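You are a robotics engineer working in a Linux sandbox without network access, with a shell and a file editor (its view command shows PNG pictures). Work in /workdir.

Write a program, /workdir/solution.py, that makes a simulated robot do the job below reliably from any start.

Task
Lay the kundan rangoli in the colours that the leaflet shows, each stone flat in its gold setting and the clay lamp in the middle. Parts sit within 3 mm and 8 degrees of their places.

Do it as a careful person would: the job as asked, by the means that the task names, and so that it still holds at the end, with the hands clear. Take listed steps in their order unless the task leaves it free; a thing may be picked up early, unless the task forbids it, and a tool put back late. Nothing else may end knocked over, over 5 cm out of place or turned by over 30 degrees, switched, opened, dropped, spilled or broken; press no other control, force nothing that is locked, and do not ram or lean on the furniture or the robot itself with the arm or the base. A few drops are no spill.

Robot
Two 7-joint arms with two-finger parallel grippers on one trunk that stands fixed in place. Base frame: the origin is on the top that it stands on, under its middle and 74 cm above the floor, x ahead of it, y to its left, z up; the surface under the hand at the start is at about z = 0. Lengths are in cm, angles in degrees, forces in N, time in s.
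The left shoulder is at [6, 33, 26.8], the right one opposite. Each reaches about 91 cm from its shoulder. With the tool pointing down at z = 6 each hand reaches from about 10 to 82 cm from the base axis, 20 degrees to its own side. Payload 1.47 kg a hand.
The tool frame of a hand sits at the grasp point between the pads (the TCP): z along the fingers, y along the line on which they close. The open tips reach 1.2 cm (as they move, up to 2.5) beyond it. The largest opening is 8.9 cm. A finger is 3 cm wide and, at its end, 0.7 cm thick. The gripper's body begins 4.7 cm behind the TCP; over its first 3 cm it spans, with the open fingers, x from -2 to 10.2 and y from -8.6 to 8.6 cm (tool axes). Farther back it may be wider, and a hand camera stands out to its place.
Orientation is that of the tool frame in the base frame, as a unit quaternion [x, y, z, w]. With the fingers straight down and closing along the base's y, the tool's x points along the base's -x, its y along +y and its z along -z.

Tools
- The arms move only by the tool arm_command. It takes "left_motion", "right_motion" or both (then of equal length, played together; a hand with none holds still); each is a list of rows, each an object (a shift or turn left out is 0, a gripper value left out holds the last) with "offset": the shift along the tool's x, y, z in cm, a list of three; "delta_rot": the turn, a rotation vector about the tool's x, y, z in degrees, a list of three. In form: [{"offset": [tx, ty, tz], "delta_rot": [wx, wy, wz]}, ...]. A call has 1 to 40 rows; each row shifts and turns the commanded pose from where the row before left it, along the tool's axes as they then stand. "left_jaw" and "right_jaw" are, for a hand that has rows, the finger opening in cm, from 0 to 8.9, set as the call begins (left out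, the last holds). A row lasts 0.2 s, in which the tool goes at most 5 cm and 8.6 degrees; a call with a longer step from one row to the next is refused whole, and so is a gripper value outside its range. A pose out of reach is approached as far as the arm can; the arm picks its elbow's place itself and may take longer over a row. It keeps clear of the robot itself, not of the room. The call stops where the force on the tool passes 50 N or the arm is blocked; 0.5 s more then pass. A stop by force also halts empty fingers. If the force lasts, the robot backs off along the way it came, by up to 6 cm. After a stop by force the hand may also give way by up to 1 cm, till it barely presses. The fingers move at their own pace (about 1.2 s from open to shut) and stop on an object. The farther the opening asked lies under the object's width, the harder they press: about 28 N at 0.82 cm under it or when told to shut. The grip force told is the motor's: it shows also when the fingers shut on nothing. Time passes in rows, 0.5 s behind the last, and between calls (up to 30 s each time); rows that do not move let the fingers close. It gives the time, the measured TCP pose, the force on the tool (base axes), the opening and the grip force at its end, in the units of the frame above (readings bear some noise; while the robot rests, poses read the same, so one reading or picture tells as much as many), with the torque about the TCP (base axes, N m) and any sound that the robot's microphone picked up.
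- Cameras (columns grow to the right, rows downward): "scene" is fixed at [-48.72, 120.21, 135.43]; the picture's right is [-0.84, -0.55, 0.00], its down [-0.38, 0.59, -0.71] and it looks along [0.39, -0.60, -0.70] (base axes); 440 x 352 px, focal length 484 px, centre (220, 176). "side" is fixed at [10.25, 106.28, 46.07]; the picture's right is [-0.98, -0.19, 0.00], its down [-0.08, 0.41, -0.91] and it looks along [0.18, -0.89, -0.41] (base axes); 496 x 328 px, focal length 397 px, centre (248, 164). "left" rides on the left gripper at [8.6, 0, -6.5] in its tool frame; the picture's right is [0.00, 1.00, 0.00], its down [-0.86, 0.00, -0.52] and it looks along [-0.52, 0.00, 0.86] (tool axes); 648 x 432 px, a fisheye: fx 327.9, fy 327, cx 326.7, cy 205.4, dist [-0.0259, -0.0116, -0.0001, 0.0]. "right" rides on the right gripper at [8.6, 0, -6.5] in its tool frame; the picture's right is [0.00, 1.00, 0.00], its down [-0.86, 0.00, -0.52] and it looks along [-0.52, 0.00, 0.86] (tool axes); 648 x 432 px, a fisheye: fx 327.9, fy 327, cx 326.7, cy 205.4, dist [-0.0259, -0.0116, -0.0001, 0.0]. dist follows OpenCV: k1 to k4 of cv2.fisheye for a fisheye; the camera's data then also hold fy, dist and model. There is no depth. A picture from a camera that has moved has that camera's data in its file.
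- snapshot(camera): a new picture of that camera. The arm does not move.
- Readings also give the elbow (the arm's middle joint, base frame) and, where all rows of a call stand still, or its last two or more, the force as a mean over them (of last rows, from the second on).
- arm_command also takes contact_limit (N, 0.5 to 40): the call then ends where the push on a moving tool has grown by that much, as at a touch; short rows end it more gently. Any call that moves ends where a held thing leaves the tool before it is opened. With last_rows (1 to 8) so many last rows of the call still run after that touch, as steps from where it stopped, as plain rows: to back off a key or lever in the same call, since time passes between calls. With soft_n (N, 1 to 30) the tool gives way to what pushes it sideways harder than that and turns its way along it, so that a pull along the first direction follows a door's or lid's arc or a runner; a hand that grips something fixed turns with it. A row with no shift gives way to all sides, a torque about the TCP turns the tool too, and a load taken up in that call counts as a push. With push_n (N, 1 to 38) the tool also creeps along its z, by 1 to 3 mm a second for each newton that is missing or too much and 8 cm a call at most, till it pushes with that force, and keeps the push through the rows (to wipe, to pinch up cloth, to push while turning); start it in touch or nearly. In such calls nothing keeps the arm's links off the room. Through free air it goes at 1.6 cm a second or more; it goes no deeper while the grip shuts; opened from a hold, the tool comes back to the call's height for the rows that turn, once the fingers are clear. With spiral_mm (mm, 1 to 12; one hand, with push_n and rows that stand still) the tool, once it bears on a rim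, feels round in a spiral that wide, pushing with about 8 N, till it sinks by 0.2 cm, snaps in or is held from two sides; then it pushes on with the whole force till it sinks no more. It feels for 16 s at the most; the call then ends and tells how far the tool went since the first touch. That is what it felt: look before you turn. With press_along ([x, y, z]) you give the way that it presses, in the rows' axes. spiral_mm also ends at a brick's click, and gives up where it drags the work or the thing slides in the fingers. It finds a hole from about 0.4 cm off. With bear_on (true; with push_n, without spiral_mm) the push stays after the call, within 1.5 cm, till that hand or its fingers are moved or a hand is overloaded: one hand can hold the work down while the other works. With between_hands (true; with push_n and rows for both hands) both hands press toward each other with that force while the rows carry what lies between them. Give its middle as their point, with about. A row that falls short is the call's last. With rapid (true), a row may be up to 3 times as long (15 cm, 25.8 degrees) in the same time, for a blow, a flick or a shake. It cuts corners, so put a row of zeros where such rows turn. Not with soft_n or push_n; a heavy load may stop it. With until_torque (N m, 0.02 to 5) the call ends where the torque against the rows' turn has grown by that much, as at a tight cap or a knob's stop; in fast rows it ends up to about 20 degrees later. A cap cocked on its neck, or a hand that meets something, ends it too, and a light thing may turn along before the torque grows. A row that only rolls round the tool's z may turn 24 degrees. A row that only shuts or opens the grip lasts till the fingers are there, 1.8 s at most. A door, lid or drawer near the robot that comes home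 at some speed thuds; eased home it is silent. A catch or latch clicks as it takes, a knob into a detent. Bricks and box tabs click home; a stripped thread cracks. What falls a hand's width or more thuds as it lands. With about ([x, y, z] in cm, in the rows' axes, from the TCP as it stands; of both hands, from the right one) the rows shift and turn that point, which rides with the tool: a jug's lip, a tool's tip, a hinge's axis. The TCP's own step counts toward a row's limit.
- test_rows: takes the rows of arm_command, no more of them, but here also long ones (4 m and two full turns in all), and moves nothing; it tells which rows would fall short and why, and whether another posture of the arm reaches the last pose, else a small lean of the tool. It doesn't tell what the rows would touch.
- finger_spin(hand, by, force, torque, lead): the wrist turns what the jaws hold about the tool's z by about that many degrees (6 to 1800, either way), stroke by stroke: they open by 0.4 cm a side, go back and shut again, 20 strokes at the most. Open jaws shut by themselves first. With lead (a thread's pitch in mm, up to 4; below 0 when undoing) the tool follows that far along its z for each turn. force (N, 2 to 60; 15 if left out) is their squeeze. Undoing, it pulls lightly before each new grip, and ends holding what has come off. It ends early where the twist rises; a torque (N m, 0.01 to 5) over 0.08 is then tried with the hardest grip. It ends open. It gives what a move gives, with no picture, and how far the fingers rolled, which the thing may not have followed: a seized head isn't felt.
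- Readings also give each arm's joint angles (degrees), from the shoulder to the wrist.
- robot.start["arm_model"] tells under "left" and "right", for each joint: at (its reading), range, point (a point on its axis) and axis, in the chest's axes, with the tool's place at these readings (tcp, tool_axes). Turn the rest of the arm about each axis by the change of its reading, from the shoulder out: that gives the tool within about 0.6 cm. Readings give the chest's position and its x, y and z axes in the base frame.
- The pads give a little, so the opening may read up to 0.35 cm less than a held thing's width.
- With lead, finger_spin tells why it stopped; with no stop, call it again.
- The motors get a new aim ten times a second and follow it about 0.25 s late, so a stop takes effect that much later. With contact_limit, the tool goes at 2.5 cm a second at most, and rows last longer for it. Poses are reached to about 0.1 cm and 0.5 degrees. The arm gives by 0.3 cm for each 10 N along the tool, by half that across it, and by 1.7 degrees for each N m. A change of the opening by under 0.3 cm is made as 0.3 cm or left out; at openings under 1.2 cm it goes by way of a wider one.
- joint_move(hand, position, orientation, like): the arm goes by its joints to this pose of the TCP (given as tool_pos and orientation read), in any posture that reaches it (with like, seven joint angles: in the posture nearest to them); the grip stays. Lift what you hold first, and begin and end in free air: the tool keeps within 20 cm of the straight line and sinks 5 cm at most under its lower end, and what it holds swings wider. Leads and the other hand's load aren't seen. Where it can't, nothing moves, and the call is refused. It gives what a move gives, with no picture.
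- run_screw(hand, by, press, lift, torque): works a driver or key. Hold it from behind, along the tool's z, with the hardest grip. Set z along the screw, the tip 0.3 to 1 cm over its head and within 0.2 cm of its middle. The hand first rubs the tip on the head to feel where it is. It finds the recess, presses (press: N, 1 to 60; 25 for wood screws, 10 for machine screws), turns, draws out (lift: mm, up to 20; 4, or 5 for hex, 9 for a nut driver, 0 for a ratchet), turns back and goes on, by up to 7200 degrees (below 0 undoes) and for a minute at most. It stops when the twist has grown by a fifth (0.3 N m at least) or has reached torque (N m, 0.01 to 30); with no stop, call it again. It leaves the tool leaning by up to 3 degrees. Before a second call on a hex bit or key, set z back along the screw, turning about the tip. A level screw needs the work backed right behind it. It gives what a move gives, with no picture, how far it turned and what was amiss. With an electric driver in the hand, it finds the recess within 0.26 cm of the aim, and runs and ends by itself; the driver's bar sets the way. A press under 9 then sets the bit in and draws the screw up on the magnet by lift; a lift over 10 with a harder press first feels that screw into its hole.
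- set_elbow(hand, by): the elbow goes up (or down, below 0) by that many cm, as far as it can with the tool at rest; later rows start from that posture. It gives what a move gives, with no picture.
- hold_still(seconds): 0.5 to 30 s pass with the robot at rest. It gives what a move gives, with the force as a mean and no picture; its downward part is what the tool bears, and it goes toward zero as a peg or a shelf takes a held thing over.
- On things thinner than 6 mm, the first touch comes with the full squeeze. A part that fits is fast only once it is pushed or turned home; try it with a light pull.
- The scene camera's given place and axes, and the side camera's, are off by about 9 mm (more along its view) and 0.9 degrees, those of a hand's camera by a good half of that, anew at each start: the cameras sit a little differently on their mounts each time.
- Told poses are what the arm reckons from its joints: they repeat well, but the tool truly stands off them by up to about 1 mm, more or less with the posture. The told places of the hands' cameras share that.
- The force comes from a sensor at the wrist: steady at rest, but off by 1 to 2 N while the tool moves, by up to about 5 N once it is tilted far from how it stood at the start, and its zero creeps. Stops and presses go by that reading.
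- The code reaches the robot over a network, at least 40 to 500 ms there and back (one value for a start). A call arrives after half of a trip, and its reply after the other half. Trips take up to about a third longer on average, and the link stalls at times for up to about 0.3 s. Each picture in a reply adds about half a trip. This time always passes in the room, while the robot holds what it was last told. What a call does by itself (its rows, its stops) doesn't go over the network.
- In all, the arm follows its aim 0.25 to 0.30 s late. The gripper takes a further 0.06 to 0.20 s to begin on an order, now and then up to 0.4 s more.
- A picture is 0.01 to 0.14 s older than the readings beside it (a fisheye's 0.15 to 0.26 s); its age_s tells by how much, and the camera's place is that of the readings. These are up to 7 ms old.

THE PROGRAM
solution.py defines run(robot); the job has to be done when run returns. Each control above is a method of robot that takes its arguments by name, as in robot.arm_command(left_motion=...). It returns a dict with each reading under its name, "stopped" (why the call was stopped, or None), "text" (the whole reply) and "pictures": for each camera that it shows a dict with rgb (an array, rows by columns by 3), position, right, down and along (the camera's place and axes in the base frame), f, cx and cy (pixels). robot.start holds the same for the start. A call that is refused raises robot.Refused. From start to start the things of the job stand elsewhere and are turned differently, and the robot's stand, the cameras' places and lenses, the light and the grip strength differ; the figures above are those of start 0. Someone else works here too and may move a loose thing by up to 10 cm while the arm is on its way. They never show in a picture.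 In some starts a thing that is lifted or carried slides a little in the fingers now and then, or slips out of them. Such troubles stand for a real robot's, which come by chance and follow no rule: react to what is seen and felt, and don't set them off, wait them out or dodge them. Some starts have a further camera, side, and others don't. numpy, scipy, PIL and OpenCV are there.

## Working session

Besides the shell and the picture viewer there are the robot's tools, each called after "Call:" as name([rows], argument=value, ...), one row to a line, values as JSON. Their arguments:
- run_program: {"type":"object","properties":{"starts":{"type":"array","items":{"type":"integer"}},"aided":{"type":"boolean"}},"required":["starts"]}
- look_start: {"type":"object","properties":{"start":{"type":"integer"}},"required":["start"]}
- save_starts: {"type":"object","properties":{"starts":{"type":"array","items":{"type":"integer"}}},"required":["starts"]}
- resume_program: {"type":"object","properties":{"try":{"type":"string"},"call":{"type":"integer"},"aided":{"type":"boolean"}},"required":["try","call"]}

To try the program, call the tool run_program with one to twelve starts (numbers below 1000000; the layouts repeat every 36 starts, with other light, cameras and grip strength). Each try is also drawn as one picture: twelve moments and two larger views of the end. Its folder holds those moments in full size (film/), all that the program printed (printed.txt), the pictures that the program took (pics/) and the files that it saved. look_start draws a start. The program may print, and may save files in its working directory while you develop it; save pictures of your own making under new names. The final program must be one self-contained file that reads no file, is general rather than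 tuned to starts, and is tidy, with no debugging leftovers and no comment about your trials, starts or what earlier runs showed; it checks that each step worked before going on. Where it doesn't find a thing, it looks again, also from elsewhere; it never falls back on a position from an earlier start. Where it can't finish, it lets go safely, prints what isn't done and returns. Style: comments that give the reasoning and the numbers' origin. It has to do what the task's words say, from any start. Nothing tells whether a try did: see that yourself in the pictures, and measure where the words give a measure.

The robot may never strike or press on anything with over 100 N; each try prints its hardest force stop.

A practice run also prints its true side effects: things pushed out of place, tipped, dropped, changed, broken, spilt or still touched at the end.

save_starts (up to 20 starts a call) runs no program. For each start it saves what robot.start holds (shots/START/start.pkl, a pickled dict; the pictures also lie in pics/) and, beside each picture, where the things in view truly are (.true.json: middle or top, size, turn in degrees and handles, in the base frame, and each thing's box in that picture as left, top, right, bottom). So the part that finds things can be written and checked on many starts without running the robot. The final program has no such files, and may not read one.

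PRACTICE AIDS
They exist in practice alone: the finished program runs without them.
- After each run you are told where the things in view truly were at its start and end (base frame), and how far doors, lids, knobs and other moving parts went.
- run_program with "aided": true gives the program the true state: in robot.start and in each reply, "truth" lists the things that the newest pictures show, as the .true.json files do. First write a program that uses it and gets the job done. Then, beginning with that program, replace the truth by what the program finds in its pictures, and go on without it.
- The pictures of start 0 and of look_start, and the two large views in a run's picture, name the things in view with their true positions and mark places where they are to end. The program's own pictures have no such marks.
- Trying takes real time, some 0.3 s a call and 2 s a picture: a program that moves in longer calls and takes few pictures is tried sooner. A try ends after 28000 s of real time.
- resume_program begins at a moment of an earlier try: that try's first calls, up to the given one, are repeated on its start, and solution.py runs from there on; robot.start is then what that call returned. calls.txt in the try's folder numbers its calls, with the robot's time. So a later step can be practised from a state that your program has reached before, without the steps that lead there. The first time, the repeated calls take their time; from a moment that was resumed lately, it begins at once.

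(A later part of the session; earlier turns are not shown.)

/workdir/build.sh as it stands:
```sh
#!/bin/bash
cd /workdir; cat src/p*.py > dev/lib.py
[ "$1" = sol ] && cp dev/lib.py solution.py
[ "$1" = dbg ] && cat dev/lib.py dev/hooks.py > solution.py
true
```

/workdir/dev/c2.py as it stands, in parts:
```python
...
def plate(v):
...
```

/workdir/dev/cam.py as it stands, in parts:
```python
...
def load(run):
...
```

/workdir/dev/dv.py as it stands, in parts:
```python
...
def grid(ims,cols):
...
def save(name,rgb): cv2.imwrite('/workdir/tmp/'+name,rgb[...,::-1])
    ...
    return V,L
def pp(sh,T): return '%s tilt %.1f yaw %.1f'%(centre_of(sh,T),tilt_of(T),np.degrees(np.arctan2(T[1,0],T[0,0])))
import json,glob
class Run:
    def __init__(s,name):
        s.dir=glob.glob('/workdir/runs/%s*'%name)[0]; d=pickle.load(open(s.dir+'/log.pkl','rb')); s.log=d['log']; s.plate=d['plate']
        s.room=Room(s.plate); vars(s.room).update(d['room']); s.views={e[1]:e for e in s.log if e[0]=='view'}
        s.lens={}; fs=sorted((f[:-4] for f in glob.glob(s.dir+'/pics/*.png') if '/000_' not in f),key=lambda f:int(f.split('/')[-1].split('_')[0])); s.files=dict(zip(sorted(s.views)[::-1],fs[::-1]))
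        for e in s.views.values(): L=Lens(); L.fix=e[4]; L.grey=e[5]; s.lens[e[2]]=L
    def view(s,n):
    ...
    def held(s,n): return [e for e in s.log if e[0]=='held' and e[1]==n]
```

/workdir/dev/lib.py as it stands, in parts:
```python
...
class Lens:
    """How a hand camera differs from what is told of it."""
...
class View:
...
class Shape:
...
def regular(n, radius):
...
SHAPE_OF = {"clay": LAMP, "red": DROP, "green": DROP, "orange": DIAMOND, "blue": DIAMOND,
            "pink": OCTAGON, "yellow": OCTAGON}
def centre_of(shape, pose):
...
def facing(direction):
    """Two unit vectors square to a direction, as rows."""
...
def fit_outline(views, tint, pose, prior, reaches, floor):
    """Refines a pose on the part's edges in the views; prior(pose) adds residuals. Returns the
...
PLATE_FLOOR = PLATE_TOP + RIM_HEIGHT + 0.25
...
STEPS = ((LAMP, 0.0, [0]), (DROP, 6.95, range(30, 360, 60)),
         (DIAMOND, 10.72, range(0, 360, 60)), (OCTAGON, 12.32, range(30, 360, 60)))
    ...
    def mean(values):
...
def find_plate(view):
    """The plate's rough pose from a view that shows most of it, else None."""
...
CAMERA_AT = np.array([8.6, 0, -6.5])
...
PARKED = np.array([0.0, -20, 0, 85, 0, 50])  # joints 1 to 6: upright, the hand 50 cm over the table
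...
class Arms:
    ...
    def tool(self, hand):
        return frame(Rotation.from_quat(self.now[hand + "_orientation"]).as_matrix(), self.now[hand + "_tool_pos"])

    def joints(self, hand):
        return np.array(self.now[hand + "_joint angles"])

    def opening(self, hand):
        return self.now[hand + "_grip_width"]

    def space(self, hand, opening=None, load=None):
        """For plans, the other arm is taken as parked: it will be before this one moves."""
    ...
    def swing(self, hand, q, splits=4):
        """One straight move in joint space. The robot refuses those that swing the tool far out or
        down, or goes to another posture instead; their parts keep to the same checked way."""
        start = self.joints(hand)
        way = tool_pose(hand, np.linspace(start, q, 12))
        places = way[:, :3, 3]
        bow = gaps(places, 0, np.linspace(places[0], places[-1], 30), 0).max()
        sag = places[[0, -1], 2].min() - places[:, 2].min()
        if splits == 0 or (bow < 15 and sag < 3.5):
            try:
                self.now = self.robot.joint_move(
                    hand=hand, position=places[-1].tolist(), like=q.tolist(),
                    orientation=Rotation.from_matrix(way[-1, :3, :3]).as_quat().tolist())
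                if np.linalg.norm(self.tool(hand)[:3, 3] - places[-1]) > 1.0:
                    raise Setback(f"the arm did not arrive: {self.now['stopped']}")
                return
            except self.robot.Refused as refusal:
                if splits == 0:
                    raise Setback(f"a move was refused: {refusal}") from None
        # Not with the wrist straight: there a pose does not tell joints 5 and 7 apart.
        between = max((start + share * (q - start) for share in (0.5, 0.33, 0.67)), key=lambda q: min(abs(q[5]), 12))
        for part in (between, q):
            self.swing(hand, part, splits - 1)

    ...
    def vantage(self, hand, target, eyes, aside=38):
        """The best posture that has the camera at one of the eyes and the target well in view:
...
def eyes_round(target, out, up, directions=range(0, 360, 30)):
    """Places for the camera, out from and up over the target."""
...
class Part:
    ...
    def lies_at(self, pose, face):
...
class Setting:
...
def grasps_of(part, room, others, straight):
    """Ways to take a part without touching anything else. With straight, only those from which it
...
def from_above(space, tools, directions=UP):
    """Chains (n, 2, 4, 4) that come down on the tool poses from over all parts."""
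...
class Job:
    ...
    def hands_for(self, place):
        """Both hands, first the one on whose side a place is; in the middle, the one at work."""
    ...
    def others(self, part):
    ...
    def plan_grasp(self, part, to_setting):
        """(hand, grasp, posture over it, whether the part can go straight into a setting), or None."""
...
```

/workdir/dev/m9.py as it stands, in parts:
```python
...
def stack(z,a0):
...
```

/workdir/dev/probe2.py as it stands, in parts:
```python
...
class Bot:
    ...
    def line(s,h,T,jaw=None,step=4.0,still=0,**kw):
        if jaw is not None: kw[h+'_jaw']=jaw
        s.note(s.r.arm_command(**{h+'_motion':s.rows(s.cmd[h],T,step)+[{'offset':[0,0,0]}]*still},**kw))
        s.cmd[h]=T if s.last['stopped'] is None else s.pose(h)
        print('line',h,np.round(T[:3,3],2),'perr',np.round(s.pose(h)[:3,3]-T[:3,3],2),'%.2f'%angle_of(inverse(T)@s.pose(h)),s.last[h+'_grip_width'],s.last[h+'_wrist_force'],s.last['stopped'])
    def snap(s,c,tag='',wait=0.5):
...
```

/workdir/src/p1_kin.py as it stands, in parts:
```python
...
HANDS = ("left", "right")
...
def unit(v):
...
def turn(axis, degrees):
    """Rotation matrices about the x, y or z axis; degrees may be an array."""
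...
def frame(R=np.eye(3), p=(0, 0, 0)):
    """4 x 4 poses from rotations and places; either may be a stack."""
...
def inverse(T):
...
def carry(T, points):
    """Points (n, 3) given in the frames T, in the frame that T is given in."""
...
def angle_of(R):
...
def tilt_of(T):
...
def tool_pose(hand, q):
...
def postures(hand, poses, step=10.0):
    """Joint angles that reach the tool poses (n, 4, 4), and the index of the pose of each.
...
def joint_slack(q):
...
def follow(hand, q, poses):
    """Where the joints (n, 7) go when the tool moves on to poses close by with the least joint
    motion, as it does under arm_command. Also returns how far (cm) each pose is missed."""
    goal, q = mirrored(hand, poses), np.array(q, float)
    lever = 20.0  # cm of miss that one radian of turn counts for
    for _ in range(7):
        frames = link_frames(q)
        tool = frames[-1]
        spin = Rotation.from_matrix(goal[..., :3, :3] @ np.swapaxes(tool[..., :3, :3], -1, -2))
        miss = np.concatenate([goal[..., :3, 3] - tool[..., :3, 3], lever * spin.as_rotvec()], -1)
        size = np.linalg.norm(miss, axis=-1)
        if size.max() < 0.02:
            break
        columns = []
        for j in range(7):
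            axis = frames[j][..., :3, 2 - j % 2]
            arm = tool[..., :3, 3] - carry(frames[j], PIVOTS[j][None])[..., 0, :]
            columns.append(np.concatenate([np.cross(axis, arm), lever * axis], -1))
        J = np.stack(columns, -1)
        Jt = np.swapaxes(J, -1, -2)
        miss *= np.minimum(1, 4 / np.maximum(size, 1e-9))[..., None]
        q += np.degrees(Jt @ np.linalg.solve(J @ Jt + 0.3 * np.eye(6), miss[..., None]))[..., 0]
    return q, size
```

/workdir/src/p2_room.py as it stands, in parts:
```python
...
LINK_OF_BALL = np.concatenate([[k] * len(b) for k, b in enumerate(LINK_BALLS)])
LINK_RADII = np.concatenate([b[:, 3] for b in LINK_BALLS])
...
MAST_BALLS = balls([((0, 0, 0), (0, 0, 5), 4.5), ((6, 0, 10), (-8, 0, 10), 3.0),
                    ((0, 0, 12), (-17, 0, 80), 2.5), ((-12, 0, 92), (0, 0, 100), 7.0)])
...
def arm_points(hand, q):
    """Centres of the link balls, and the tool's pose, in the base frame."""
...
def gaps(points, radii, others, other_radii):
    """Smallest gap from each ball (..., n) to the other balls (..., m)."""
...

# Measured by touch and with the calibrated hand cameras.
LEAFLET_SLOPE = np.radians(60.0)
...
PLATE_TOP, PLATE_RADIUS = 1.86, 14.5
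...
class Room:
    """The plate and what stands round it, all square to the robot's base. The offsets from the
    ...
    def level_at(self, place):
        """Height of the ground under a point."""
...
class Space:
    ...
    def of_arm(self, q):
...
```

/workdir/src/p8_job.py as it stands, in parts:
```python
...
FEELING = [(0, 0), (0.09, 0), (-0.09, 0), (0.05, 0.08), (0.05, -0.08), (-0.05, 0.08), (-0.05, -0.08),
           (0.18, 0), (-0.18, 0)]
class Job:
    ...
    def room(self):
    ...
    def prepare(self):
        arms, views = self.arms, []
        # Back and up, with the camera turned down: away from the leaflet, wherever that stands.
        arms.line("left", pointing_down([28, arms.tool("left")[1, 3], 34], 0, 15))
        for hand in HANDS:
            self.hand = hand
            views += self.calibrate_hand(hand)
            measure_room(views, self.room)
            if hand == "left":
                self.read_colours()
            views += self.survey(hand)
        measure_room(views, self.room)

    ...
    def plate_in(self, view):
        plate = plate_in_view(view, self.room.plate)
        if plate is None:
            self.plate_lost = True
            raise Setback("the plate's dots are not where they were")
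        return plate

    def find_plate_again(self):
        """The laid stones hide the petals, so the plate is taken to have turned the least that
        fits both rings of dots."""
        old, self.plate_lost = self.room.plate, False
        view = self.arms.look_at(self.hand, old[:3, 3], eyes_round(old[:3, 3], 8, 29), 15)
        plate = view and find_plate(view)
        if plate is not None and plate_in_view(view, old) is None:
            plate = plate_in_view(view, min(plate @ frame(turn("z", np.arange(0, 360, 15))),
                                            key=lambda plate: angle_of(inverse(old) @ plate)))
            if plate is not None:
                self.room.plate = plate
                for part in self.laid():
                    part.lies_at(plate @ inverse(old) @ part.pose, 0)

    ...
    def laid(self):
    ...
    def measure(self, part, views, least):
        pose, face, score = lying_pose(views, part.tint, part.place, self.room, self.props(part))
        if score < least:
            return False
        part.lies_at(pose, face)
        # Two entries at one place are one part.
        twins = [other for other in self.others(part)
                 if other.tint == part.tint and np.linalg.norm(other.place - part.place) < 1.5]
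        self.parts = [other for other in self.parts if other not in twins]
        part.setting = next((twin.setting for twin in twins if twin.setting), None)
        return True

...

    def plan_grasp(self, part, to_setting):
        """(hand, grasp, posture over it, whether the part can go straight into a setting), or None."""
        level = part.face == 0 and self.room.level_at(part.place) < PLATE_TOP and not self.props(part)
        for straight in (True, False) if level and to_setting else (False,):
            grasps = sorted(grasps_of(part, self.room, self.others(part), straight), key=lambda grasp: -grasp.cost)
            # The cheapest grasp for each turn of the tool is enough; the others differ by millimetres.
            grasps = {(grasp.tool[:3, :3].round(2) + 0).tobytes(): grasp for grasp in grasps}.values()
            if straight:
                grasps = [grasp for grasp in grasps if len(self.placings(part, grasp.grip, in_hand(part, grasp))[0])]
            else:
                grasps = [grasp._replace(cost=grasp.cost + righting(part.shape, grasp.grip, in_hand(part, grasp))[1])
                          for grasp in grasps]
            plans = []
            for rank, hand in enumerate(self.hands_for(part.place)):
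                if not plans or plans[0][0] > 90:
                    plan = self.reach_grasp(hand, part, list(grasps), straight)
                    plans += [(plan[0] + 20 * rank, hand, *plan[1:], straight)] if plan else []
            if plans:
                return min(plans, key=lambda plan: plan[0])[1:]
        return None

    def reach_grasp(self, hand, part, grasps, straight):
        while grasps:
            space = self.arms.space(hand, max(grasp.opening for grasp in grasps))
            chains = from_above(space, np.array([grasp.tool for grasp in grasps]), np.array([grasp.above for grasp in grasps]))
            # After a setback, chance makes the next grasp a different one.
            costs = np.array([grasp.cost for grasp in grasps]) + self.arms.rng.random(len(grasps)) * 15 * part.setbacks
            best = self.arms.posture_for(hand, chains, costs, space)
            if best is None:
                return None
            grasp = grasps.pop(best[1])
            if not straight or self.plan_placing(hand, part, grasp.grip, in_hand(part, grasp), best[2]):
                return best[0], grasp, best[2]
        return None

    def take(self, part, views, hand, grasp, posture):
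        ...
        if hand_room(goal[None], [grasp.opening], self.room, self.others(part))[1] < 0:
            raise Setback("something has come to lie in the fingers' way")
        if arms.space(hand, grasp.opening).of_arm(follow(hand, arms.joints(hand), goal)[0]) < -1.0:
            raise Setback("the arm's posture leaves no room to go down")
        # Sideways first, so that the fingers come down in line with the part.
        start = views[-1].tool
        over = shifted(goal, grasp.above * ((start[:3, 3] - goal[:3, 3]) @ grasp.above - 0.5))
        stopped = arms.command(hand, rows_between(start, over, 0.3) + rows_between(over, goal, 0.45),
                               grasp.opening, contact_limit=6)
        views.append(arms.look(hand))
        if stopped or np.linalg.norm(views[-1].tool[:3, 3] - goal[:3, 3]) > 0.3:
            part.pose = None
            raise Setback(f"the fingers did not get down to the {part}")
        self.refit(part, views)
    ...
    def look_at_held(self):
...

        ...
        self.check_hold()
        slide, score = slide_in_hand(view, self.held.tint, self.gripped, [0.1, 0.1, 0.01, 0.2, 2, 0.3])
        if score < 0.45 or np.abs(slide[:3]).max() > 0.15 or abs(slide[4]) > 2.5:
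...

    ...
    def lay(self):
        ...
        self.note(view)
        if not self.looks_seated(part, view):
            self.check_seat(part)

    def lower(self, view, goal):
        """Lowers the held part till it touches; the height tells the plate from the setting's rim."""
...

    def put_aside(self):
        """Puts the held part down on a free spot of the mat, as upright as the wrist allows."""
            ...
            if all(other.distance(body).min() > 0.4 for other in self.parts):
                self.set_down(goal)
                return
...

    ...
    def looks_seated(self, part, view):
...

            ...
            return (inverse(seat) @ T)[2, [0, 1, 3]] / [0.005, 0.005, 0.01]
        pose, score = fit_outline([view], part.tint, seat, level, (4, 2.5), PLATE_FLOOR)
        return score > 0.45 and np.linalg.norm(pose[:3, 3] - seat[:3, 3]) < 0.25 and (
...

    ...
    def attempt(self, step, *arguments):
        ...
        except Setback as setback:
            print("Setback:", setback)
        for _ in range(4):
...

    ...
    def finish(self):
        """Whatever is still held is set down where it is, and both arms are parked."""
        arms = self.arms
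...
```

```bash
cd /workdir && wc -l src/* && grep -c "FEELING" src/p8_job.py && ./build.sh && cat > dev/hooks.py <<'E'


# ================= development hooks (never in the final file) =================
import pickle as _pk, traceback as _tb, functools as _ft
np.set_printoptions(suppress=True, precision=2, linewidth=200)
_S = dict(n=0, clock=0.0, truth=None, t0=time.time(), job=None, log=[], sb=0)
_F = open('log.txt', 'w')
_LIMIT = 900
class _Abort(BaseException): pass
def _p(*a): print('[%4d %4.0f]' % (_S['n'], _S['clock']), *[str(x).replace('\n', ' ') for x in a], flush=True, file=_F)
def _pp(sh, T): return '%s tilt %.1f yaw %.1f' % (centre_of(sh, T), tilt_of(T), np.degrees(np.arctan2(T[1, 0], T[0, 0])))
class _R:
    def __init__(s, r): s.r = r; s.start = r.start; s.Refused = r.Refused
    def __getattr__(s, k):
        f = getattr(s.r, k)
        def g(**kw):
            _S['n'] += 1
            if _S['n'] > _LIMIT: raise _Abort()
            q0 = _S['job'].arms.joints(kw['hand']) if k == 'joint_move' else None
            try: rep = f(**kw)
            except s.Refused as e:
                _p('    REFUSED', k, str(e)[:50], q0, np.array(kw.get('like', [])).round()); raise
            _S['clock'] = rep.get('clock', _S['clock'])
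            if rep.get('truth'): _S['truth'] = rep['truth']
            txt = rep.get('text', '')
            if k in ('arm_command', 'joint_move'):
                h = kw.get('hand') or ('left' if 'left_motion' in kw else 'right')
                extra = [l[:90] for l in txt.splitlines() if any(w in l.lower() for w in ('leant', 'sound', 'thud', 'heard', 'short'))]
                dev = ''
                if k == 'joint_move':
                    q = np.array(rep[h + '_joint angles']); d = np.abs(q - kw['like']).max()
                    dev = 'OFF %.0f %s %s %s' % (d, q0.round(), np.round(kw['like']), q.round()) if d > 10 else ''
                    _S['log'].append(('move', _S['n'], h, q0, np.array(kw['like']), q))
                if rep['stopped'] or extra or dev or kw.get('contact_limit') or (h + '_jaw') in kw:
                    _p('   ', k, h, 'at', np.array(rep[h + '_tool_pos']), 'w', rep[h + '_grip_width'], 'F', rep[h + '_wrist_force'], 'STOP:' + str(rep['stopped'])[8:70] if rep['stopped'] else '', extra or '', dev)
            return rep
        return g
def _truth(place):
    t = _S['truth']
    if not t: return ''
    t = t['things']
    if not t: return ''
    e = min(t, key=lambda e: np.linalg.norm(np.array(e.get('centre', [99] * 3)) - place))
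    d = place - np.array(e.get('centre', [99] * 3))
    return 'TRUE d=%s yaw %s tilt %s' % (d, e.get('yaw'), e.get('tilt')) if np.linalg.norm(d) < 2 else ''
def _wrap(owner, name, before=None, after=None):
    f = getattr(owner, name) if owner else globals()[name]
    @_ft.wraps(f)
    def g(*a, **k):
        if before: before(*a, **k)
        c = time.process_time(); r = f(*a, **k)
        if after: after(r, time.process_time() - c, *a, **k)
        return r
    setattr(owner, name, g) if owner else globals().__setitem__(name, g)
def _look(r, dt, s, hand):
    r.n = _S['n']; r.hand = hand; _S['view'] = r
    _S['log'].append(('view', r.n, hand, r.tool, s.lens[hand].fix.copy(), s.lens[hand].grey.copy(), s.opening(hand)))
    if _S.get('goal') is not None:
        d = _S['goal'][:3, :3].T @ (r.tool[:3, 3] - _S['goal'][:3, 3])
        _p('  touch', r.n, 'height %.2f' % (r.tool[2, 3] - _S['goal'][2, 3]), 'xy', d[:2], 'turn', Rotation.from_matrix(_S['goal'][:3, :3].T @ r.tool[:3, :3]).as_rotvec(degrees=True))
_wrap(Arms, 'look', after=_look)
_wrap(Job, 'lower', before=lambda s, v, g: _S.update(goal=g), after=lambda *a: _S.update(goal=None))
_wrap(Job, 'calibrate_hand', after=lambda r, dt, s, h: _p('calibrated', h, s.arms.lens[h].fix, s.arms.lens[h].grey, 'plate', s.room.plate[:3, 3], 'yaw %.2f' % np.degrees(np.arctan2(s.room.plate[1, 0], s.room.plate[0, 0]))))
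_wrap(Job, 'prepare', after=lambda r, dt, s: (_S.update(ready=1), _p('room', np.array(s.room.mat), '%.1f %.1f' % (s.room.right_wall, s.room.front_wall), s.room.leaflet_foot, ''.join(x.tint[0] for x in s.settings)), _p('  parts', len(s.parts), ''.join(sorted(x.tint[0] for x in s.parts))), [_p('  part', x.tint, x.place, x.sightings, '%.0f' % x.seen_from) for x in s.parts]))
_wrap(Job, 'handle', before=lambda s, p, t: _p('== handle', p, p.place, 'setbacks', p.setbacks, 'seen', p.sightings, t))
_wrap(None, 'lying_pose', after=lambda r, dt, vs, tint, near, room, props: (_S['log'].append(('lying', _S['n'], [v.n for v in vs], tint, near, r)), _p('  lying', tint, [v.n for v in vs], None if r[0] is None else _pp(SHAPE_OF[tint], r[0]), 'face', r[1], 'score %.2f' % r[2], 'props %d' % len(props), 'cpu %.1f' % dt, '' if r[0] is None else _truth(centre_of(SHAPE_OF[tint], r[0])))))
_wrap(Job, 'plan_grasp', after=lambda r, dt, s, p, t: _p('  grasp NONE') if r is None else _p('  grasp', r[0], 'straight' if r[3] else 'ASIDE', 'tool', r[1].tool[:3, 3], 'tilt %.0f' % (180 - tilt_of(r[1].tool)), 'open %.1f' % r[1].opening, 'cost %.0f' % r[1].cost, 'q', r[2].round(), 'cpu %.1f' % dt))
def _fit(r, dt, *a, **k): _S['fit'] = r
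_wrap(None, 'fit_outline', after=_fit)
_wrap(Job, 'refit', after=lambda r, dt, s, p, vs: _p('  refit', vs[-1].n, _pp(p.shape, p.pose), 'score %.2f' % _S['fit'][1], _truth(p.place)))
def _held(r, dt, v, tint, held, spread):
    sh = SHAPE_OF[tint]
    _S['log'].append(('held', v.n, tint, held, r[0], r[1]))
    _p('  held', v.n, 'd', r[0][:3], 'pitch %.1f' % r[0][4], 'score %.2f' % r[1], _truth(centre_of(sh, v.tool @ held)))
_wrap(None, 'slide_in_hand', after=_held)
def _seated(r, dt, s, part, v):
    T, sc = _S['fit']; seat = _S['plate'] @ inverse(s.room.plate) @ part.pose
    _S['log'].append(('seat', v.n, part.tint, seat, T, sc))
    _p('  seated' if r else '  DOUBT', v.n, part, part.setting.direction, 'off', T[:3, 3] - seat[:3, 3], 'turn %.1f' % angle_of(inverse(seat) @ T), 'score %.2f' % sc, _truth(part.place))
_wrap(Job, 'looks_seated', after=_seated)
_wrap(Job, 'check_seat', before=lambda s, p: _p('  check seat', p))
_wrap(Job, 'inspect', before=lambda s: _p('== inspect'))
_wrap(Job, 'find_plate_again', before=lambda s: _p('== find plate again'))
_wrap(Part, '__init__', after=lambda r, dt, s, *a: _S.get('ready') and _p('  new part', s, s.place, '%.0f' % s.seen_from))
_wrap(Job, 'gone', after=lambda r, dt, s, p, v: r and _p('  gone', p, p.place))
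def _plate(r, dt, v, plate, *a, **k):
    if _S.get('pv') != v.n: _p('  plate', v.n, None if r is None else r[:3, 3] - plate[:3, 3])
    _S.update(plate=r, pv=v.n)
_wrap(None, 'plate_in_view', after=_plate)
_wrap(Job, 'put_aside', before=lambda s: _p('  put aside'))
_wrap(Job, 'set_down', before=lambda s, g: _p('  set down', _pp(s.held.shape, g @ s.gripped), 'tool', g[:3, 3], 'tilt %.0f' % (180 - tilt_of(g))))
_wrap(Job, 'search', before=lambda s, t, a: _p('  search', t))
_wrap(Setback, '__init__', before=lambda s, *a: (_S.update(goal=None, sb=_S['sb'] + 1), _p('  !! SETBACK', *a, '(fit %.2f)' % _S.get('fit', (0, 0))[1])))
_wrap(Job, '__init__', after=lambda r, dt, s, robot: _S.update(job=s))
_run = run
def run(robot):
    import builtins
    globals()['print'] = lambda *a, **k: None if a[:1] == ('Setback:',) else builtins.print(*a, **k)
    try: _run(_R(robot))
    except BaseException: _tb.print_exc(file=__import__('sys').stdout, limit=-4); _tb.print_exc(file=_F)
    j = _S['job']
    _p('END', 'laid', len(j.laid()), 'loose', [(p.tint, p.place) for p in j.parts if not p.setting])
    print('laid', len(j.laid()), 'setbacks', _S['sb'], 'calls', _S['n'], 'real %.0f' % (time.time() - _S['t0']))
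    _pk.dump(dict(log=_S['log'], plate=j.room.plate, room=vars(j.room)), open('log.pkl', 'wb'))
E
sed -i 's/def show(v,tint,pose,out=260,edges=True,text=..):/def show(v,tint,pose,out=260,edges=True,text="",floor=-9):/; s/outline_of(v,sh,pose)/outline_of(v,sh,pose,floor)/' dev/dv.py
cd dev && cat > v1.py <<'E'
from dv import *
R=Run('008_start7')
# seated views with the floor
out=[]
for e in R.log:
    if e[0]!='seat': continue
    _,n,tint,seat,T0,s0=e; v=R.view(n)
    T,s=fit_outline([v],tint,seat,lambda T:(inverse(seat)@T)[2,[0,1,3]]/[.005,.005,.01],(4,2.5),PLATE_FLOOR)
    out.append('%d %s %.2f>%.2f off %.2f>%.2f t%.1f'%(n,tint[:2],s0,s,np.linalg.norm(T0[:3,3]-seat[:3,3]),np.linalg.norm(T[:3,3]-seat[:3,3]),angle_of(inverse(seat)@T)))
for i in range(0,len(out),4): print(' | '.join(out[i:i+4]))
E
python3 v1.py
```

```text
  188 src/p1_kin.py
  247 src/p2_room.py
   99 src/p3_view.py
  275 src/p4_parts.py
  196 src/p5_plate.py
  182 src/p6_arms.py
  147 src/p7_grasp.py
  582 src/p8_job.py
 1916 total
2
109 re 0.71>0.84 off 0.07>0.09 t0.4 | 156 gr 0.70>0.75 off 0.07>0.09 t0.8 | 172 gr 0.66>0.86 off 0.05>0.08 t0.3 | 256 re 0.74>0.89 off 0.04>0.03 t0.2
291 re 0.76>0.86 off 0.03>0.03 t0.2 | 396 bl 0.83>0.93 off 0.03>0.03 t0.1 | 418 or 0.50>0.60 off 0.04>0.03 t1.2 | 445 bl 0.83>0.96 off 0.03>0.06 t0.1
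470 or 0.53>0.53 off 0.11>0.07 t1.5 | 502 or 0.45>0.56 off 0.15>0.10 t1.9 | 545 bl 0.59>0.83 off 0.05>0.07 t0.6 | 567 pi 0.64>0.75 off 0.03>0.04 t0.4
622 ye 0.44>0.75 off 0.06>0.07 t2.2 | 643 ye 0.46>0.64 off 0.04>0.04 t0.0 | 703 pi 0.66>0.88 off 0.02>0.04 t0.2 | 747 pi 0.59>0.64 off 0.03>0.04 t2.7
821 ye 0.60>0.73 off 0.06>0.06 t1.3 | 838 ye 0.70>0.78 off 0.07>0.07 t1.4 | 841 re 0.75>0.95 off 0.03>0.04 t0.6 | 841 gr 0.86>0.92 off 0.06>0.07 t1.5
841 gr 0.57>0.71 off 0.08>0.10 t0.5 | 841 re 0.68>0.98 off 0.02>0.02 t1.1 | 841 re 0.77>0.93 off 0.04>0.05 t0.2 | 841 bl 0.70>0.96 off 0.04>0.06 t0.2
841 or 0.52>0.52 off 0.10>0.03 t5.0 | 841 bl 0.88>0.97 off 0.09>0.04 t0.3 | 841 or 0.13>0.28 off 0.23>0.49 t11.8 | 841 or 0.61>0.65 off 0.11>0.07 t2.6
841 bl 0.34>0.40 off 0.30>0.04 t1.8 | 841 pi 0.50>0.79 off 0.12>0.08 t0.9 | 841 ye 0.43>0.82 off 0.06>0.12 t3.1 | 841 pi 0.66>0.93 off 0.12>0.05 t1.6
841 pi 0.55>0.84 off 0.08>0.03 t0.9 | 841 ye 0.39>0.79 off 0.03>0.01 t2.7 | 841 ye 0.44>0.81 off 0.30>0.20 t2.2 | 843 re 0.63>0.62 off 0.09>0.06 t2.8
843 gr 0.40>0.56 off 0.24>0.13 t0.5 | 843 gr 0.64>0.61 off 0.04>0.15 t4.8 | 843 re 0.61>0.79 off 0.04>0.04 t2.2 | 843 re 0.77>0.93 off 0.06>0.04 t1.8
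843 bl 0.52>0.83 off 0.04>0.08 t0.2 | 843 or 0.50>0.79 off 0.09>0.10 t1.6 | 843 bl 0.75>0.89 off 0.08>0.10 t0.5 | 843 or 0.39>0.87 off 0.15>0.23 t0.3
843 or 0.64>0.85 off 0.17>0.24 t0.8 | 843 bl 0.70>0.95 off 0.06>0.07 t0.3 | 843 pi 0.58>0.89 off 0.12>0.08 t0.4 | 843 ye 0.06>0.00 off 0.29>0.19 t1.6
843 pi 0.54>0.83 off 0.09>0.04 t2.0 | 843 pi 0.00>0.00 off 0.35>0.35 t1.4 | 843 ye 0.59>0.86 off 0.11>0.09 t6.5 | 843 ye 0.33>0.60 off 0.04>0.02 t0.9
1191 pi 0.60>0.67 off 0.03>0.04 t0.3 | 1209 ye 0.54>0.73 off 0.03>0.04 t1.6 | 1295 ye 0.62>0.69 off 0.06>0.06 t1.3 | 1298 re 0.76>0.94 off 0.04>0.05 t0.9
1298 gr 0.89>0.94 off 0.13>0.11 t1.9 | 1298 gr 0.57>0.72 off 0.07>0.08 t0.3 | 1298 re 0.66>0.97 off 0.02>0.02 t1.1 | 1298 re 0.70>0.90 off 0.05>0.07 t0.5
1298 bl 0.71>0.96 off 0.04>0.06 t0.3 | 1298 or 0.55>0.51 off 0.11>0.02 t5.9 | 1298 bl 0.82>0.97 off 0.09>0.05 t0.4 | 1298 or 0.23>0.15 off 0.05>0.62 t3.7
1298 or 0.59>0.63 off 0.12>0.08 t3.3 | 1298 bl 0.32>0.40 off 0.42>0.29 t2.5 | 1298 pi 0.53>0.79 off 0.11>0.06 t1.3 | 1298 pi 0.68>0.93 off 0.11>0.05 t0.9
1298 ye 0.37>0.77 off 0.18>0.16 t1.5 | 1298 pi 0.56>0.84 off 0.06>0.01 t1.6 | 1298 ye 0.44>0.82 off 0.08>0.02 t4.1 | 1298 ye 0.43>0.85 off 0.26>0.17 t2.3
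1300 re 0.51>0.51 off 0.09>0.02 t2.0 | 1300 gr 0.49>0.63 off 0.10>0.12 t0.8 | 1300 gr 0.57>0.65 off 0.02>0.14 t4.7 | 1300 re 0.64>0.79 off 0.04>0.04 t2.6
1300 re 0.79>0.96 off 0.07>0.04 t1.0 | 1300 bl 0.61>0.83 off 0.04>0.08 t0.1 | 1300 or 0.47>0.80 off 0.08>0.10 t0.8 | 1300 bl 0.71>0.90 off 0.08>0.10 t0.6
1300 or 0.46>0.88 off 0.10>0.11 t1.1 | 1300 or 0.66>0.87 off 0.19>0.24 t0.8 | 1300 bl 0.73>0.94 off 0.17>0.16 t1.3 | 1300 pi 0.57>0.86 off 0.02>0.06 t1.8
1300 pi 0.48>0.79 off 0.12>0.04 t0.3 | 1300 ye 0.56>0.91 off 0.09>0.11 t3.7 | 1300 pi 0.03>0.09 off 0.20>0.12 t2.5 | 1300 ye 0.02>0.00 off 0.15>0.05 t3.0
1300 ye 0.28>0.57 off 0.05>0.03 t1.1 | 2038 re 0.75>0.95 off 0.03>0.05 t1.0 | 2038 gr 0.88>0.92 off 0.17>0.15 t0.4 | 2038 gr 0.55>0.77 off 0.09>0.10 t0.5
2038 re 0.67>0.96 off 0.01>0.02 t1.2 | 2038 re 0.70>0.91 off 0.05>0.06 t0.3 | 2038 bl 0.69>0.97 off 0.03>0.06 t0.3 | 2038 or 0.60>0.56 off 0.11>0.05 t4.8
2038 bl 0.80>0.96 off 0.10>0.04 t0.4 | 2038 or 0.29>0.27 off 0.05>0.48 t1.8 | 2038 or 0.61>0.64 off 0.12>0.07 t3.2 | 2038 bl 0.46>0.43 off 0.30>0.22 t3.1
2038 pi 0.50>0.81 off 0.06>0.07 t1.9 | 2040 re 0.53>0.55 off 0.07>0.03 t2.3 | 2040 gr 0.43>0.53 off 0.09>0.10 t0.5 | 2040 gr 0.60>0.70 off 0.05>0.15 t4.5
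2040 re 0.60>0.80 off 0.04>0.04 t2.2 | 2040 re 0.79>0.96 off 0.07>0.05 t1.8 | 2040 bl 0.54>0.84 off 0.03>0.08 t0.3 | 2040 or 0.47>0.83 off 0.03>0.13 t3.0
2040 bl 0.74>0.92 off 0.08>0.09 t0.9 | 2040 or 0.46>0.90 off 0.11>0.13 t0.7 | 2040 or 0.66>0.86 off 0.19>0.24 t0.7 | 2040 bl 0.70>0.97 off 0.14>0.09 t0.4
2040 pi 0.57>0.90 off 0.02>0.07 t0.2
```

```bash
cd /workdir/dev && cat > plan_all.py <<'E'
from dv import *
import json,time
L=pickle.load(open('/workdir/tmp/layouts.pkl','rb'))
SH={'drop':('red','green'),'diam':('orange','blue'),'octa':('pink','yellow')}
class Fake:
    Refused=RuntimeError
    def __init__(s):
        s.start={}
        for h in HANDS:
            q=np.append(PARKED,0); T=tool_pose(h,q); s.start.update({h+'_joint angles':q,h+'_tool_pos':T[:3,3],h+'_orientation':Rotation.from_matrix(T[:3,:3]).as_quat(),h+'_grip_width':4.})
def plate_of(s):
    st=pickle.load(open(f'/workdir/shots/{s}/start.pkl','rb'))
    for h in HANDS:
        P=find_plate(View(st['pictures'][h],Lens()))
        if P is not None: return P[:2,3]
def job_for(xy):
    j=Job(Fake()); j.arms.room=Room(frame(p=[*xy,PLATE_TOP])); j.arms.parked=set(HANDS)
    for k,(shape,r,D) in enumerate(STEPS):
        tints=[t for t in SHAPE_OF if SHAPE_OF[t] is shape]
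        j.settings+=[Setting(shape,r,d,tints[i%len(tints)]) for i,d in enumerate(D)]
    return j
def on_face(sh,face,yaw,c,room):
    n=sh.faces[face]; R=turn('z',yaw)@np.vstack([facing(-n),-n]) if face else turn('z',yaw)
    T=frame(R,c-R@sh.middle); T[2,3]+=room.level_at(c)-carry(T,sh.corners)[:,2].min(); return T
if __name__=='__main__':
  for s in map(int,sys.argv[1:]):
    xy=plate_of(s)
    if xy is None: xy=PL.get(s) if 'PL' in globals() else None
    if xy is None: print(s,'no plate'); continue
    xy=np.array([29.5 if s in (5,6,28) else 34.5,np.round((xy[1]-2)/5)*5+2]); j=job_for(xy); out=[]
    for i,t in enumerate(L[s]):
        tint=SH[t['name'][:4]][i%2]; p=Part(tint,np.array(t['centre'],float),0); face=0 if t['tilt']<60 else 1 if t['tilt']>150 else 2
        p.lies_at(on_face(p.shape,face,t['yaw'],p.place,j.room),face); p.tilt=t['tilt']; j.parts.append(p)
    t0=time.time()
    for p in list(j.parts):
        if 5<p.tilt<60: j.parts.remove(p); continue
        views=0
        for h in j.hands_for(p.place):
            eyes=np.vstack([eyes_round(p.place,10.5,15.5),eyes_round(p.place,12,21)])
            for k in range(2):
                b=j.arms.vantage(h,p.place,eyes)
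                if b is None: break
                e=carry(tool_pose(h,b[2]),CAMERA_AT[None])[0]; eyes=eyes[unit(eyes-p.place)@unit(e-p.place)<np.cos(np.radians(42))]; views+=1
            if views>=2: break
        r=j.plan_grasp(p,True)
        if views<2 or r is None or not r[3] or r[1].cost>45:
            out.append('%s%s t%d v%d %s'%(p.shape.name[:3],p.place[:2].round(),p.tilt,views,r and '%s %s c%.0f tilt%.0f'%(r[0][0],'S' if r[3] else 'aside',r[1].cost,180-tilt_of(r[1].tool))))
        j.parts.remove(p)
    print(s,xy,'%.0fs'%(time.time()-t0),'; '.join(out),flush=True)
E
(OMP_NUM_THREADS=1 python3 plan_all.py $(seq 0 17) > ../tmp/pa1.txt 2>&1 & OMP_NUM_THREADS=1 python3 plan_all.py $(seq 18 35) > ../tmp/pa2.txt 2>&1; wait); cat ../tmp/pa1.txt ../tmp/pa2.txt | cut -c1-330
```

```text
0 no plate
1 no plate
2 no plate
3 [34.5 -3. ] 3s dro[  7. -20.] t0 v2 r aside c60 tilt32; oct[ 17. -26.] t90 v2 r aside c105 tilt32
4 no plate
5 no plate
6 no plate
7 no plate
8 [34.5 -3. ] 3s oct[ 29. -46.] t90 v2 r aside c83 tilt0
9 no plate
10 [34.5  7. ] 3s 
11 no plate
12 [34.5  7. ] 3s dia[ 16. -18.] t90 v2 r aside c96 tilt16; dia[ 9. -5.] t0 v2 l aside c29 tilt16; oct[29. 50.] t90 v2 l aside c78 tilt40
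13 [34.5 12. ] 3s dia[ 43. -32.] t90 v2 r aside c96 tilt16
14 no plate
15 no plate
16 [34.5 -3. ] 3s dia[ 17. -30.] t90 v2 r aside c98 tilt34
17 no plate
18 no plate
19 [34.5 -3. ] 3s 
20 no plate
21 no plate
22 no plate
23 [34.5 -3. ] 3s dia[ 17. -31.] t90 v2 r aside c98 tilt34
24 no plate
25 no plate
26 no plate
27 [34.5 -3. ] 3s dro[ 16. -30.] t0 v2 None
28 no plate
29 [34.5 -3. ] 4s dro[15. 39.] t0 v2 None; oct[ 15. -44.] t180 v2 r aside c279 tilt32
30 no plate
31 [34.5 -3. ] 3s 
32 no plate
33 [34.5 17. ] 3s dia[11. -3.] t0 v2 None
34 no plate
35 no plate
```

```bash
cd /workdir/dev && cat > plates.py <<'E'
from dv import *
def top(s):
    p=pickle.load(open(f'/workdir/shots/{s}/start.pkl','rb'))['pictures']['scene']
    x,y=np.meshgrid(np.arange(0,70,.25),np.arange(-45,45,.25),indexing='ij'); P=np.stack([x,y,0*x+1.86],-1)-p['position']
    z=P@p['along']; uv=np.stack([P@p['right']/z*p['f']+p['cx'],P@p['down']/z*p['f']+p['cy']],-1)
    im=cv2.remap(p['rgb'],uv.astype(np.float32),None,cv2.INTER_LINEAR).astype(np.float32); return np.log(im+8)
out={}; ims=[]
for s in range(36):
    im=top(s); f=im[...,0]-im[...,1]; f=np.clip(f-cv2.medianBlur(f,5),-.0,.3)
    g=im.mean(-1); best=None
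    for px in (29.5,34.5):
        for py in range(-18,23,5):
            sc=-9
            for dx in np.arange(-2,2.1,.5):
              for dy in np.arange(-2,2.1,.5):
                def ring(r): q=((regular(60,r)+[px+dx,py+dy+45])*4).astype(int); return g[q[:,0],q[:,1]]
                sc=max(sc,np.abs(np.clip(ring(13.3)-ring(15.6),-.5,.5).mean()))
            if best is None or sc>best[0]: best=sc,px,py
    out[s]=best[1:]; v=np.exp(im).clip(0,255).astype(np.uint8); cv2.circle(v,(int((best[2]+45)*4),int(best[1]*4)),58,(0,255,0)); ims.append(cv2.resize(v,None,fx=.42,fy=.42))
print(out); pickle.dump(out,open('/workdir/tmp/plates.pkl','wb')); save('a.png',grid(ims,9))
E
python3 plates.py
```

```text
{0: (34.5, 17), 1: (34.5, 7), 2: (34.5, -3), 3: (34.5, -3), 4: (34.5, 7), 5: (29.5, 2), 6: (29.5, -3), 7: (34.5, 7), 8: (34.5, -3), 9: (34.5, 7), 10: (34.5, 7), 11: (29.5, 12), 12: (34.5, 7), 13: (34.5, 12), 14: (34.5, 7), 15: (34.5, 7), 16: (34.5, -3), 17: (34.5, -3), 18: (34.5, 7), 19: (34.5, -3), 20: (34.5, -8), 21: (34.5, 12), 22: (34.5, -3), 23: (34.5, -3), 24: (34.5, -13), 25: (34.5, 17), 26: (34.5, -18), 27: (34.5, -3), 28: (29.5, 2), 29: (34.5, -3), 30: (34.5, 7), 31: (34.5, -3), 32: (34.5, 17), 33: (34.5, 17), 34: (34.5, 17), 35: (34.5, 7)}
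```

View /workdir/tmp/a.png

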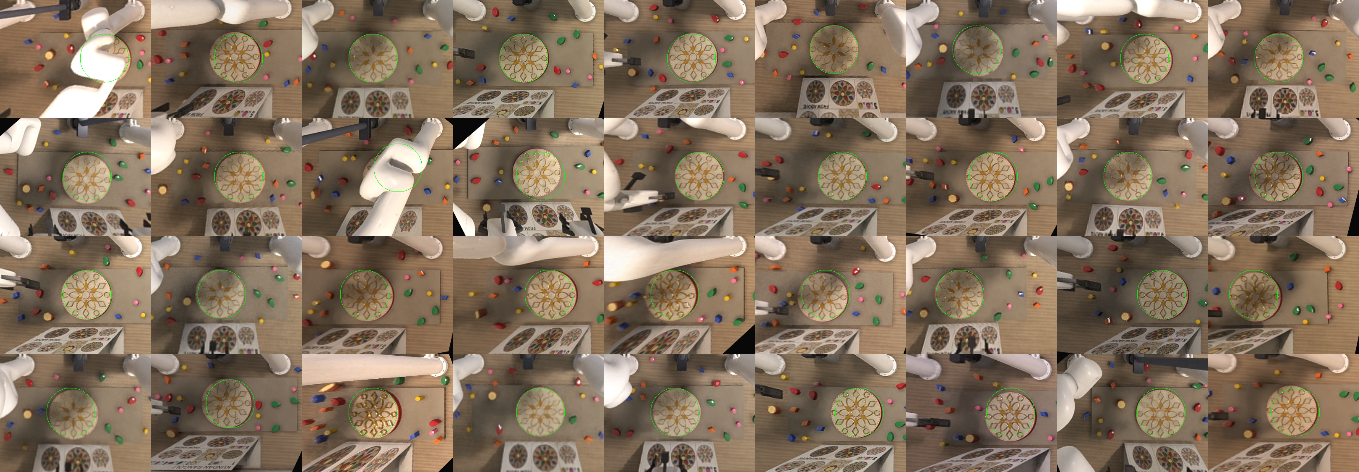

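```bash
cd /workdir/dev && grep -m1 calibrated ../runs/008_start0/log.txt | cut -c1-200; python3 - <<'E'
import pickle
P=pickle.load(open('/workdir/tmp/plates.pkl','rb')); P[26]=(34.5,-13); P[11]=(34.5,12); P[0]=(34.5,7); pickle.dump(P,open('/workdir/tmp/plates.pkl','wb'))
s=open('plan_all.py').read()
a=s.index("    xy=plate_of(s)"); b=s.index("j=job_for(xy); out")
s=s[:a]+"    xy=pickle.load(open('/workdir/tmp/plates.pkl','rb'))[s]; "+s[b:]
open('plan_all.py','w').write(s)
E
(OMP_NUM_THREADS=1 python3 plan_all.py $(seq 0 17) > ../tmp/pa1.txt 2>&1 & OMP_NUM_THREADS=1 python3 plan_all.py $(seq 18 35) > ../tmp/pa2.txt 2>&1; wait); cat ../tmp/pa1.txt ../tmp/pa2.txt | cut -c1-330
```

```text
[  15   29] calibrated left [ 0.41 -0.07 -0.47 -0.01  0.03  0.2   0.   -0.05  0.03 -0.  ] [1.23 1.   0.78] plate [34.55 16.98  1.86] yaw -0.03
0 (34.5, 7) 3s dro[28. -4.] t0 v2 l aside c19 tilt0
1 (34.5, 7) 3s 
2 (34.5, -3) 3s 
3 (34.5, -3) 3s dro[  7. -20.] t0 v2 r aside c60 tilt32; oct[ 17. -26.] t90 v2 r aside c105 tilt32
4 (34.5, 7) 3s dia[ 53. -18.] t90 v2 r aside c98 tilt34
5 (29.5, 2) 3s 
6 (29.5, -3) 3s 
7 (34.5, 7) 3s 
8 (34.5, -3) 3s oct[ 29. -46.] t90 v2 r aside c83 tilt0
9 (34.5, 7) 4s dro[12. 23.] t0 v2 l aside c60 tilt32; dia[ 53. -26.] t90 v2 r aside c93 tilt16
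10 (34.5, 7) 3s 
11 (34.5, 12) 4s dia[ 53. -28.] t90 v2 r aside c94 tilt20; oct[44. 50.] t90 v2 l aside c80 tilt0
12 (34.5, 7) 3s dia[ 16. -18.] t90 v2 r aside c96 tilt16; dia[ 9. -5.] t0 v2 l aside c29 tilt16; oct[29. 50.] t90 v2 l aside c78 tilt40
13 (34.5, 12) 3s dia[ 43. -32.] t90 v2 r aside c96 tilt16
14 (34.5, 7) 3s 
15 (34.5, 7) 3s 
16 (34.5, -3) 3s dia[ 17. -30.] t90 v2 r aside c98 tilt34
17 (34.5, -3) 3s 
18 (34.5, 7) 3s oct[ 9. -2.] t0 v2 None
19 (34.5, -3) 3s 
20 (34.5, -8) 3s dro[ 47. -50.] t0 v2 None; dro[43. 36.] t0 v2 l aside c35 tilt0; dia[ 58. -31.] t0 v2 None; dia[ 34. -24.] t0 v2 None
21 (34.5, 12) 3s oct[17. 51.] t90 v2 l aside c99 tilt24
22 (34.5, -3) 3s 
23 (34.5, -3) 3s dia[ 17. -31.] t90 v2 r aside c98 tilt34
24 (34.5, -13) 4s dro[14.  2.] t0 v2 l aside c40 tilt8; oct[  7. -42.] t0 v2 None
25 (34.5, 17) 3s 
26 (34.5, -13) 3s 
27 (34.5, -3) 3s dro[ 16. -30.] t0 v2 None
28 (29.5, 2) 3s 
29 (34.5, -3) 4s dro[15. 39.] t0 v2 None; oct[ 15. -44.] t180 v2 r aside c279 tilt32
30 (34.5, 7) 3s 
31 (34.5, -3) 3s 
32 (34.5, 17) 3s 
33 (34.5, 17) 3s dia[11. -3.] t0 v2 None
34 (34.5, 17) 3s dro[7. 9.] t0 v2 l aside c41 tilt32; oct[30. 60.] t90 v2 l aside c82 tilt0
35 (34.5, 7) 3s 
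```

```bash
cd /workdir/dev && python3 - <<'E'
import pickle
P=pickle.load(open('/workdir/tmp/plates.pkl','rb')); P[20]=(34.5,-13); P[0]=(34.5,17); pickle.dump(P,open('/workdir/tmp/plates.pkl','wb'))
E
cat > why.py <<'E'
from plan_all import *
PL=pickle.load(open('/workdir/tmp/plates.pkl','rb'))
def detail(sp,q):
    pts,tool=arm_points(sp.hand,q); G=sp.gripper; g=carry(tool,G[:,:3])
    def Lk(k): return pts[LINK_OF_BALL==k],LINK_RADII[LINK_OF_BALL==k]
    d={}
    for a in (4,5,6):
        for b in range(0,a-2): d[a,b]=gaps(*Lk(a),*Lk(b)).min()
    for b in range(5): d['g',b]=gaps(g,G[:,3],*Lk(b)).min()
    d['gmast']=gaps(g,G[:,3],MAST_BALLS[:,:3],MAST_BALLS[:,3]).min(); d['amast']=gaps(pts,LINK_RADII,MAST_BALLS[:,:3],MAST_BALLS[:,3]).min()
    return [(k,round(float(d[k]),1)) for k in sorted(d,key=d.get)[:3]]
for s,xy in ((18,(9,-2)),(24,(7,-42)),(27,(16,-30)),(29,(15,39)),(33,(11,-3)),(3,(7,-20)),(9,(12,23))):
    j=job_for(PL[s])
    for i,t in enumerate(L[s]):
        tint=SH[t['name'][:4]][i%2]; p=Part(tint,np.array(t['centre'],float),0); face=0 if t['tilt']<60 else 1 if t['tilt']>150 else 2
        p.lies_at(on_face(p.shape,face,t['yaw'],p.place,j.room),face); p.t=t; j.parts.append(p)
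    p=min(j.parts,key=lambda p:np.linalg.norm(p.place[:2]-xy)); G=grasps_of(p,j.room,j.others(p),False); print(s,p,p.place,p.t['yaw'],len(G))
    G=list({(g.tool[:3,:3].round(2)+0).tobytes():g for g in sorted(G,key=lambda g:-g.cost)}.values()); res=[]
    for h in HANDS:
        for g in G:
            sp=j.arms.space(h,g.opening); ch=from_above(sp,g.tool[None],g.above)[0]; q,_=postures(h,ch[:1],8)
            if not len(q): continue
            q=q[joint_slack(q)>5]
            if not len(q): continue
            e,miss=follow(h,q,ch[1]); f=np.minimum.reduce([sp.of_arm(q),sp.of_arm(e),joint_slack(e)-5,5-25*miss]); k=f.argmax()
            res.append((f[k],h,'tilt %.0f sq %s'%(180-tilt_of(g.tool),g.grip.square),q[k].round(),detail(sp,q[k]),detail(sp,e[k])))
    for r in sorted(res,key=lambda r:-r[0])[:2]: print('   %.1f'%r[0],*r[1:])
E
python3 why.py | cut -c1-260
```

```text
18 pink octagon [ 9.2 -1.7  1. ] -45.0 294
   -1.3 left tilt 32 sq True [-44. -15. 112. 132.  37.  73.  22.] [('gmast', -0.6), ((5, 2), 11.3), ('amast', 13.0)] [('gmast', 1.7), ('amast', 8.0), ((5, 2), 12.1)]
   -1.3 right tilt 32 sq True [-10.  59.  93. 135. 140. -47. -50.] [('gmast', -0.6), ((5, 2), 9.7), ((6, 2), 10.9)] [('gmast', 1.7), ('amast', 8.6), ((5, 2), 9.4)]
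24 yellow octagon [  6.9 -42.    1. ] 94.0 120
   -0.4 right tilt 40 sq True [-34. -67. -74. 163. -35.  96.  54.] [(('g', 0), 2.1), (('g', 1), 6.0), ((5, 2), 9.5)] [(('g', 0), 2.1), (('g', 1), 7.1), ((5, 2), 9.2)]
   -0.5 right tilt 32 sq True [-78. -39.   7. 172.  -1.  78. -10.] [(('g', 0), 2.0), (('g', 1), 4.5), ((5, 2), 6.8)] [(('g', 0), 2.0), (('g', 1), 5.5), ((5, 2), 5.6)]
27 red drop [ 16.3 -29.8   1. ] -137.0 11
   -6.3 left tilt 16 sq True [  56.   97.  119.   60. -120.  125.  150.] [('amast', 6.0), (('g', 4), 9.7), ((4, 1), 20.6)] [('amast', 4.4), (('g', 4), 10.9), ((4, 0), 19.6)]
   -6.3 left tilt 16 sq True [ 63.  57.  43.  62. -46.  87. -34.] [('amast', 14.4), (('g', 4), 19.0), ((4, 1), 21.8)] [('amast', 14.0), (('g', 4), 19.6), ((4, 1), 21.8)]
29 green drop [15.  38.6  1. ] 3.0 92
   0.0 left tilt 32 sq True [ -90.   43.   90.  154.  144.  -70. -138.] [(('g', 2), 1.3), ((6, 2), 2.5), (('g', 0), 2.5)] [(('g', 0), 2.5), ((5, 2), 4.5), ((6, 2), 6.1)]
   -0.3 left tilt 24 sq True [  71.  -26.  -77.  158.  152.  -59. -154.] [(('g', 0), 2.2), (('g', 1), 3.7), ((6, 1), 7.9)] [(('g', 0), 2.2), (('g', 1), 4.8), ((6, 1), 7.9)]
33 blue diamond [10.6 -3.2  1. ] 35.0 147
   -0.4 left tilt 16 sq True [ -1. -17.  75. 143.  40.  54.  46.] [('gmast', 0.3), ((5, 2), 7.6), ('amast', 10.5)] [('gmast', 1.0), ('amast', 7.3), ((5, 2), 8.4)]
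   -0.4 right tilt 16 sq True [ -94.  -14.  156.  128. -154.  -50. -138.] [('gmast', 0.3), ('amast', 12.7), (('g', 4), 13.4)] [('gmast', 1.1), ('amast', 7.3), (('g', 4), 14.9)]
3 red drop [  6.7 -20.5   1. ] 177.0 146
   3.3 right tilt 24 sq False [-154.   80. -113.  167.   47.  101.  -50.] [('gmast', 4.0), (('g', 1), 6.1), (('g', 0), 6.3)] [('gmast', 4.3), ((5, 1), 5.4), (('g', 0), 6.0)]
   2.1 right tilt 32 sq False [-79.  28. 164. 166.  -6.  74.   6.] [('gmast', 2.8), (('g', 0), 6.6), ('amast', 6.9)] [('gmast', 4.0), ('amast', 5.5), (('g', 0), 6.6)]
9 green drop [12.3 22.7  1. ] -150.0 144
   3.6 left tilt 32 sq False [125. -68. -71. 162. -42.  97.  46.] [(('g', 0), 6.1), (('g', 1), 7.5), ((5, 2), 9.8)] [(('g', 0), 6.1), (('g', 1), 8.4), ((5, 2), 9.3)]
   3.1 left tilt 24 sq False [ 140.   28.  -93.  152. -155.  -57.  142.] [(('g', 1), 5.6), (('g', 0), 5.8), ((6, 1), 10.5)] [(('g', 0), 5.6), (('g', 1), 6.7), ((6, 1), 10.4)]
```

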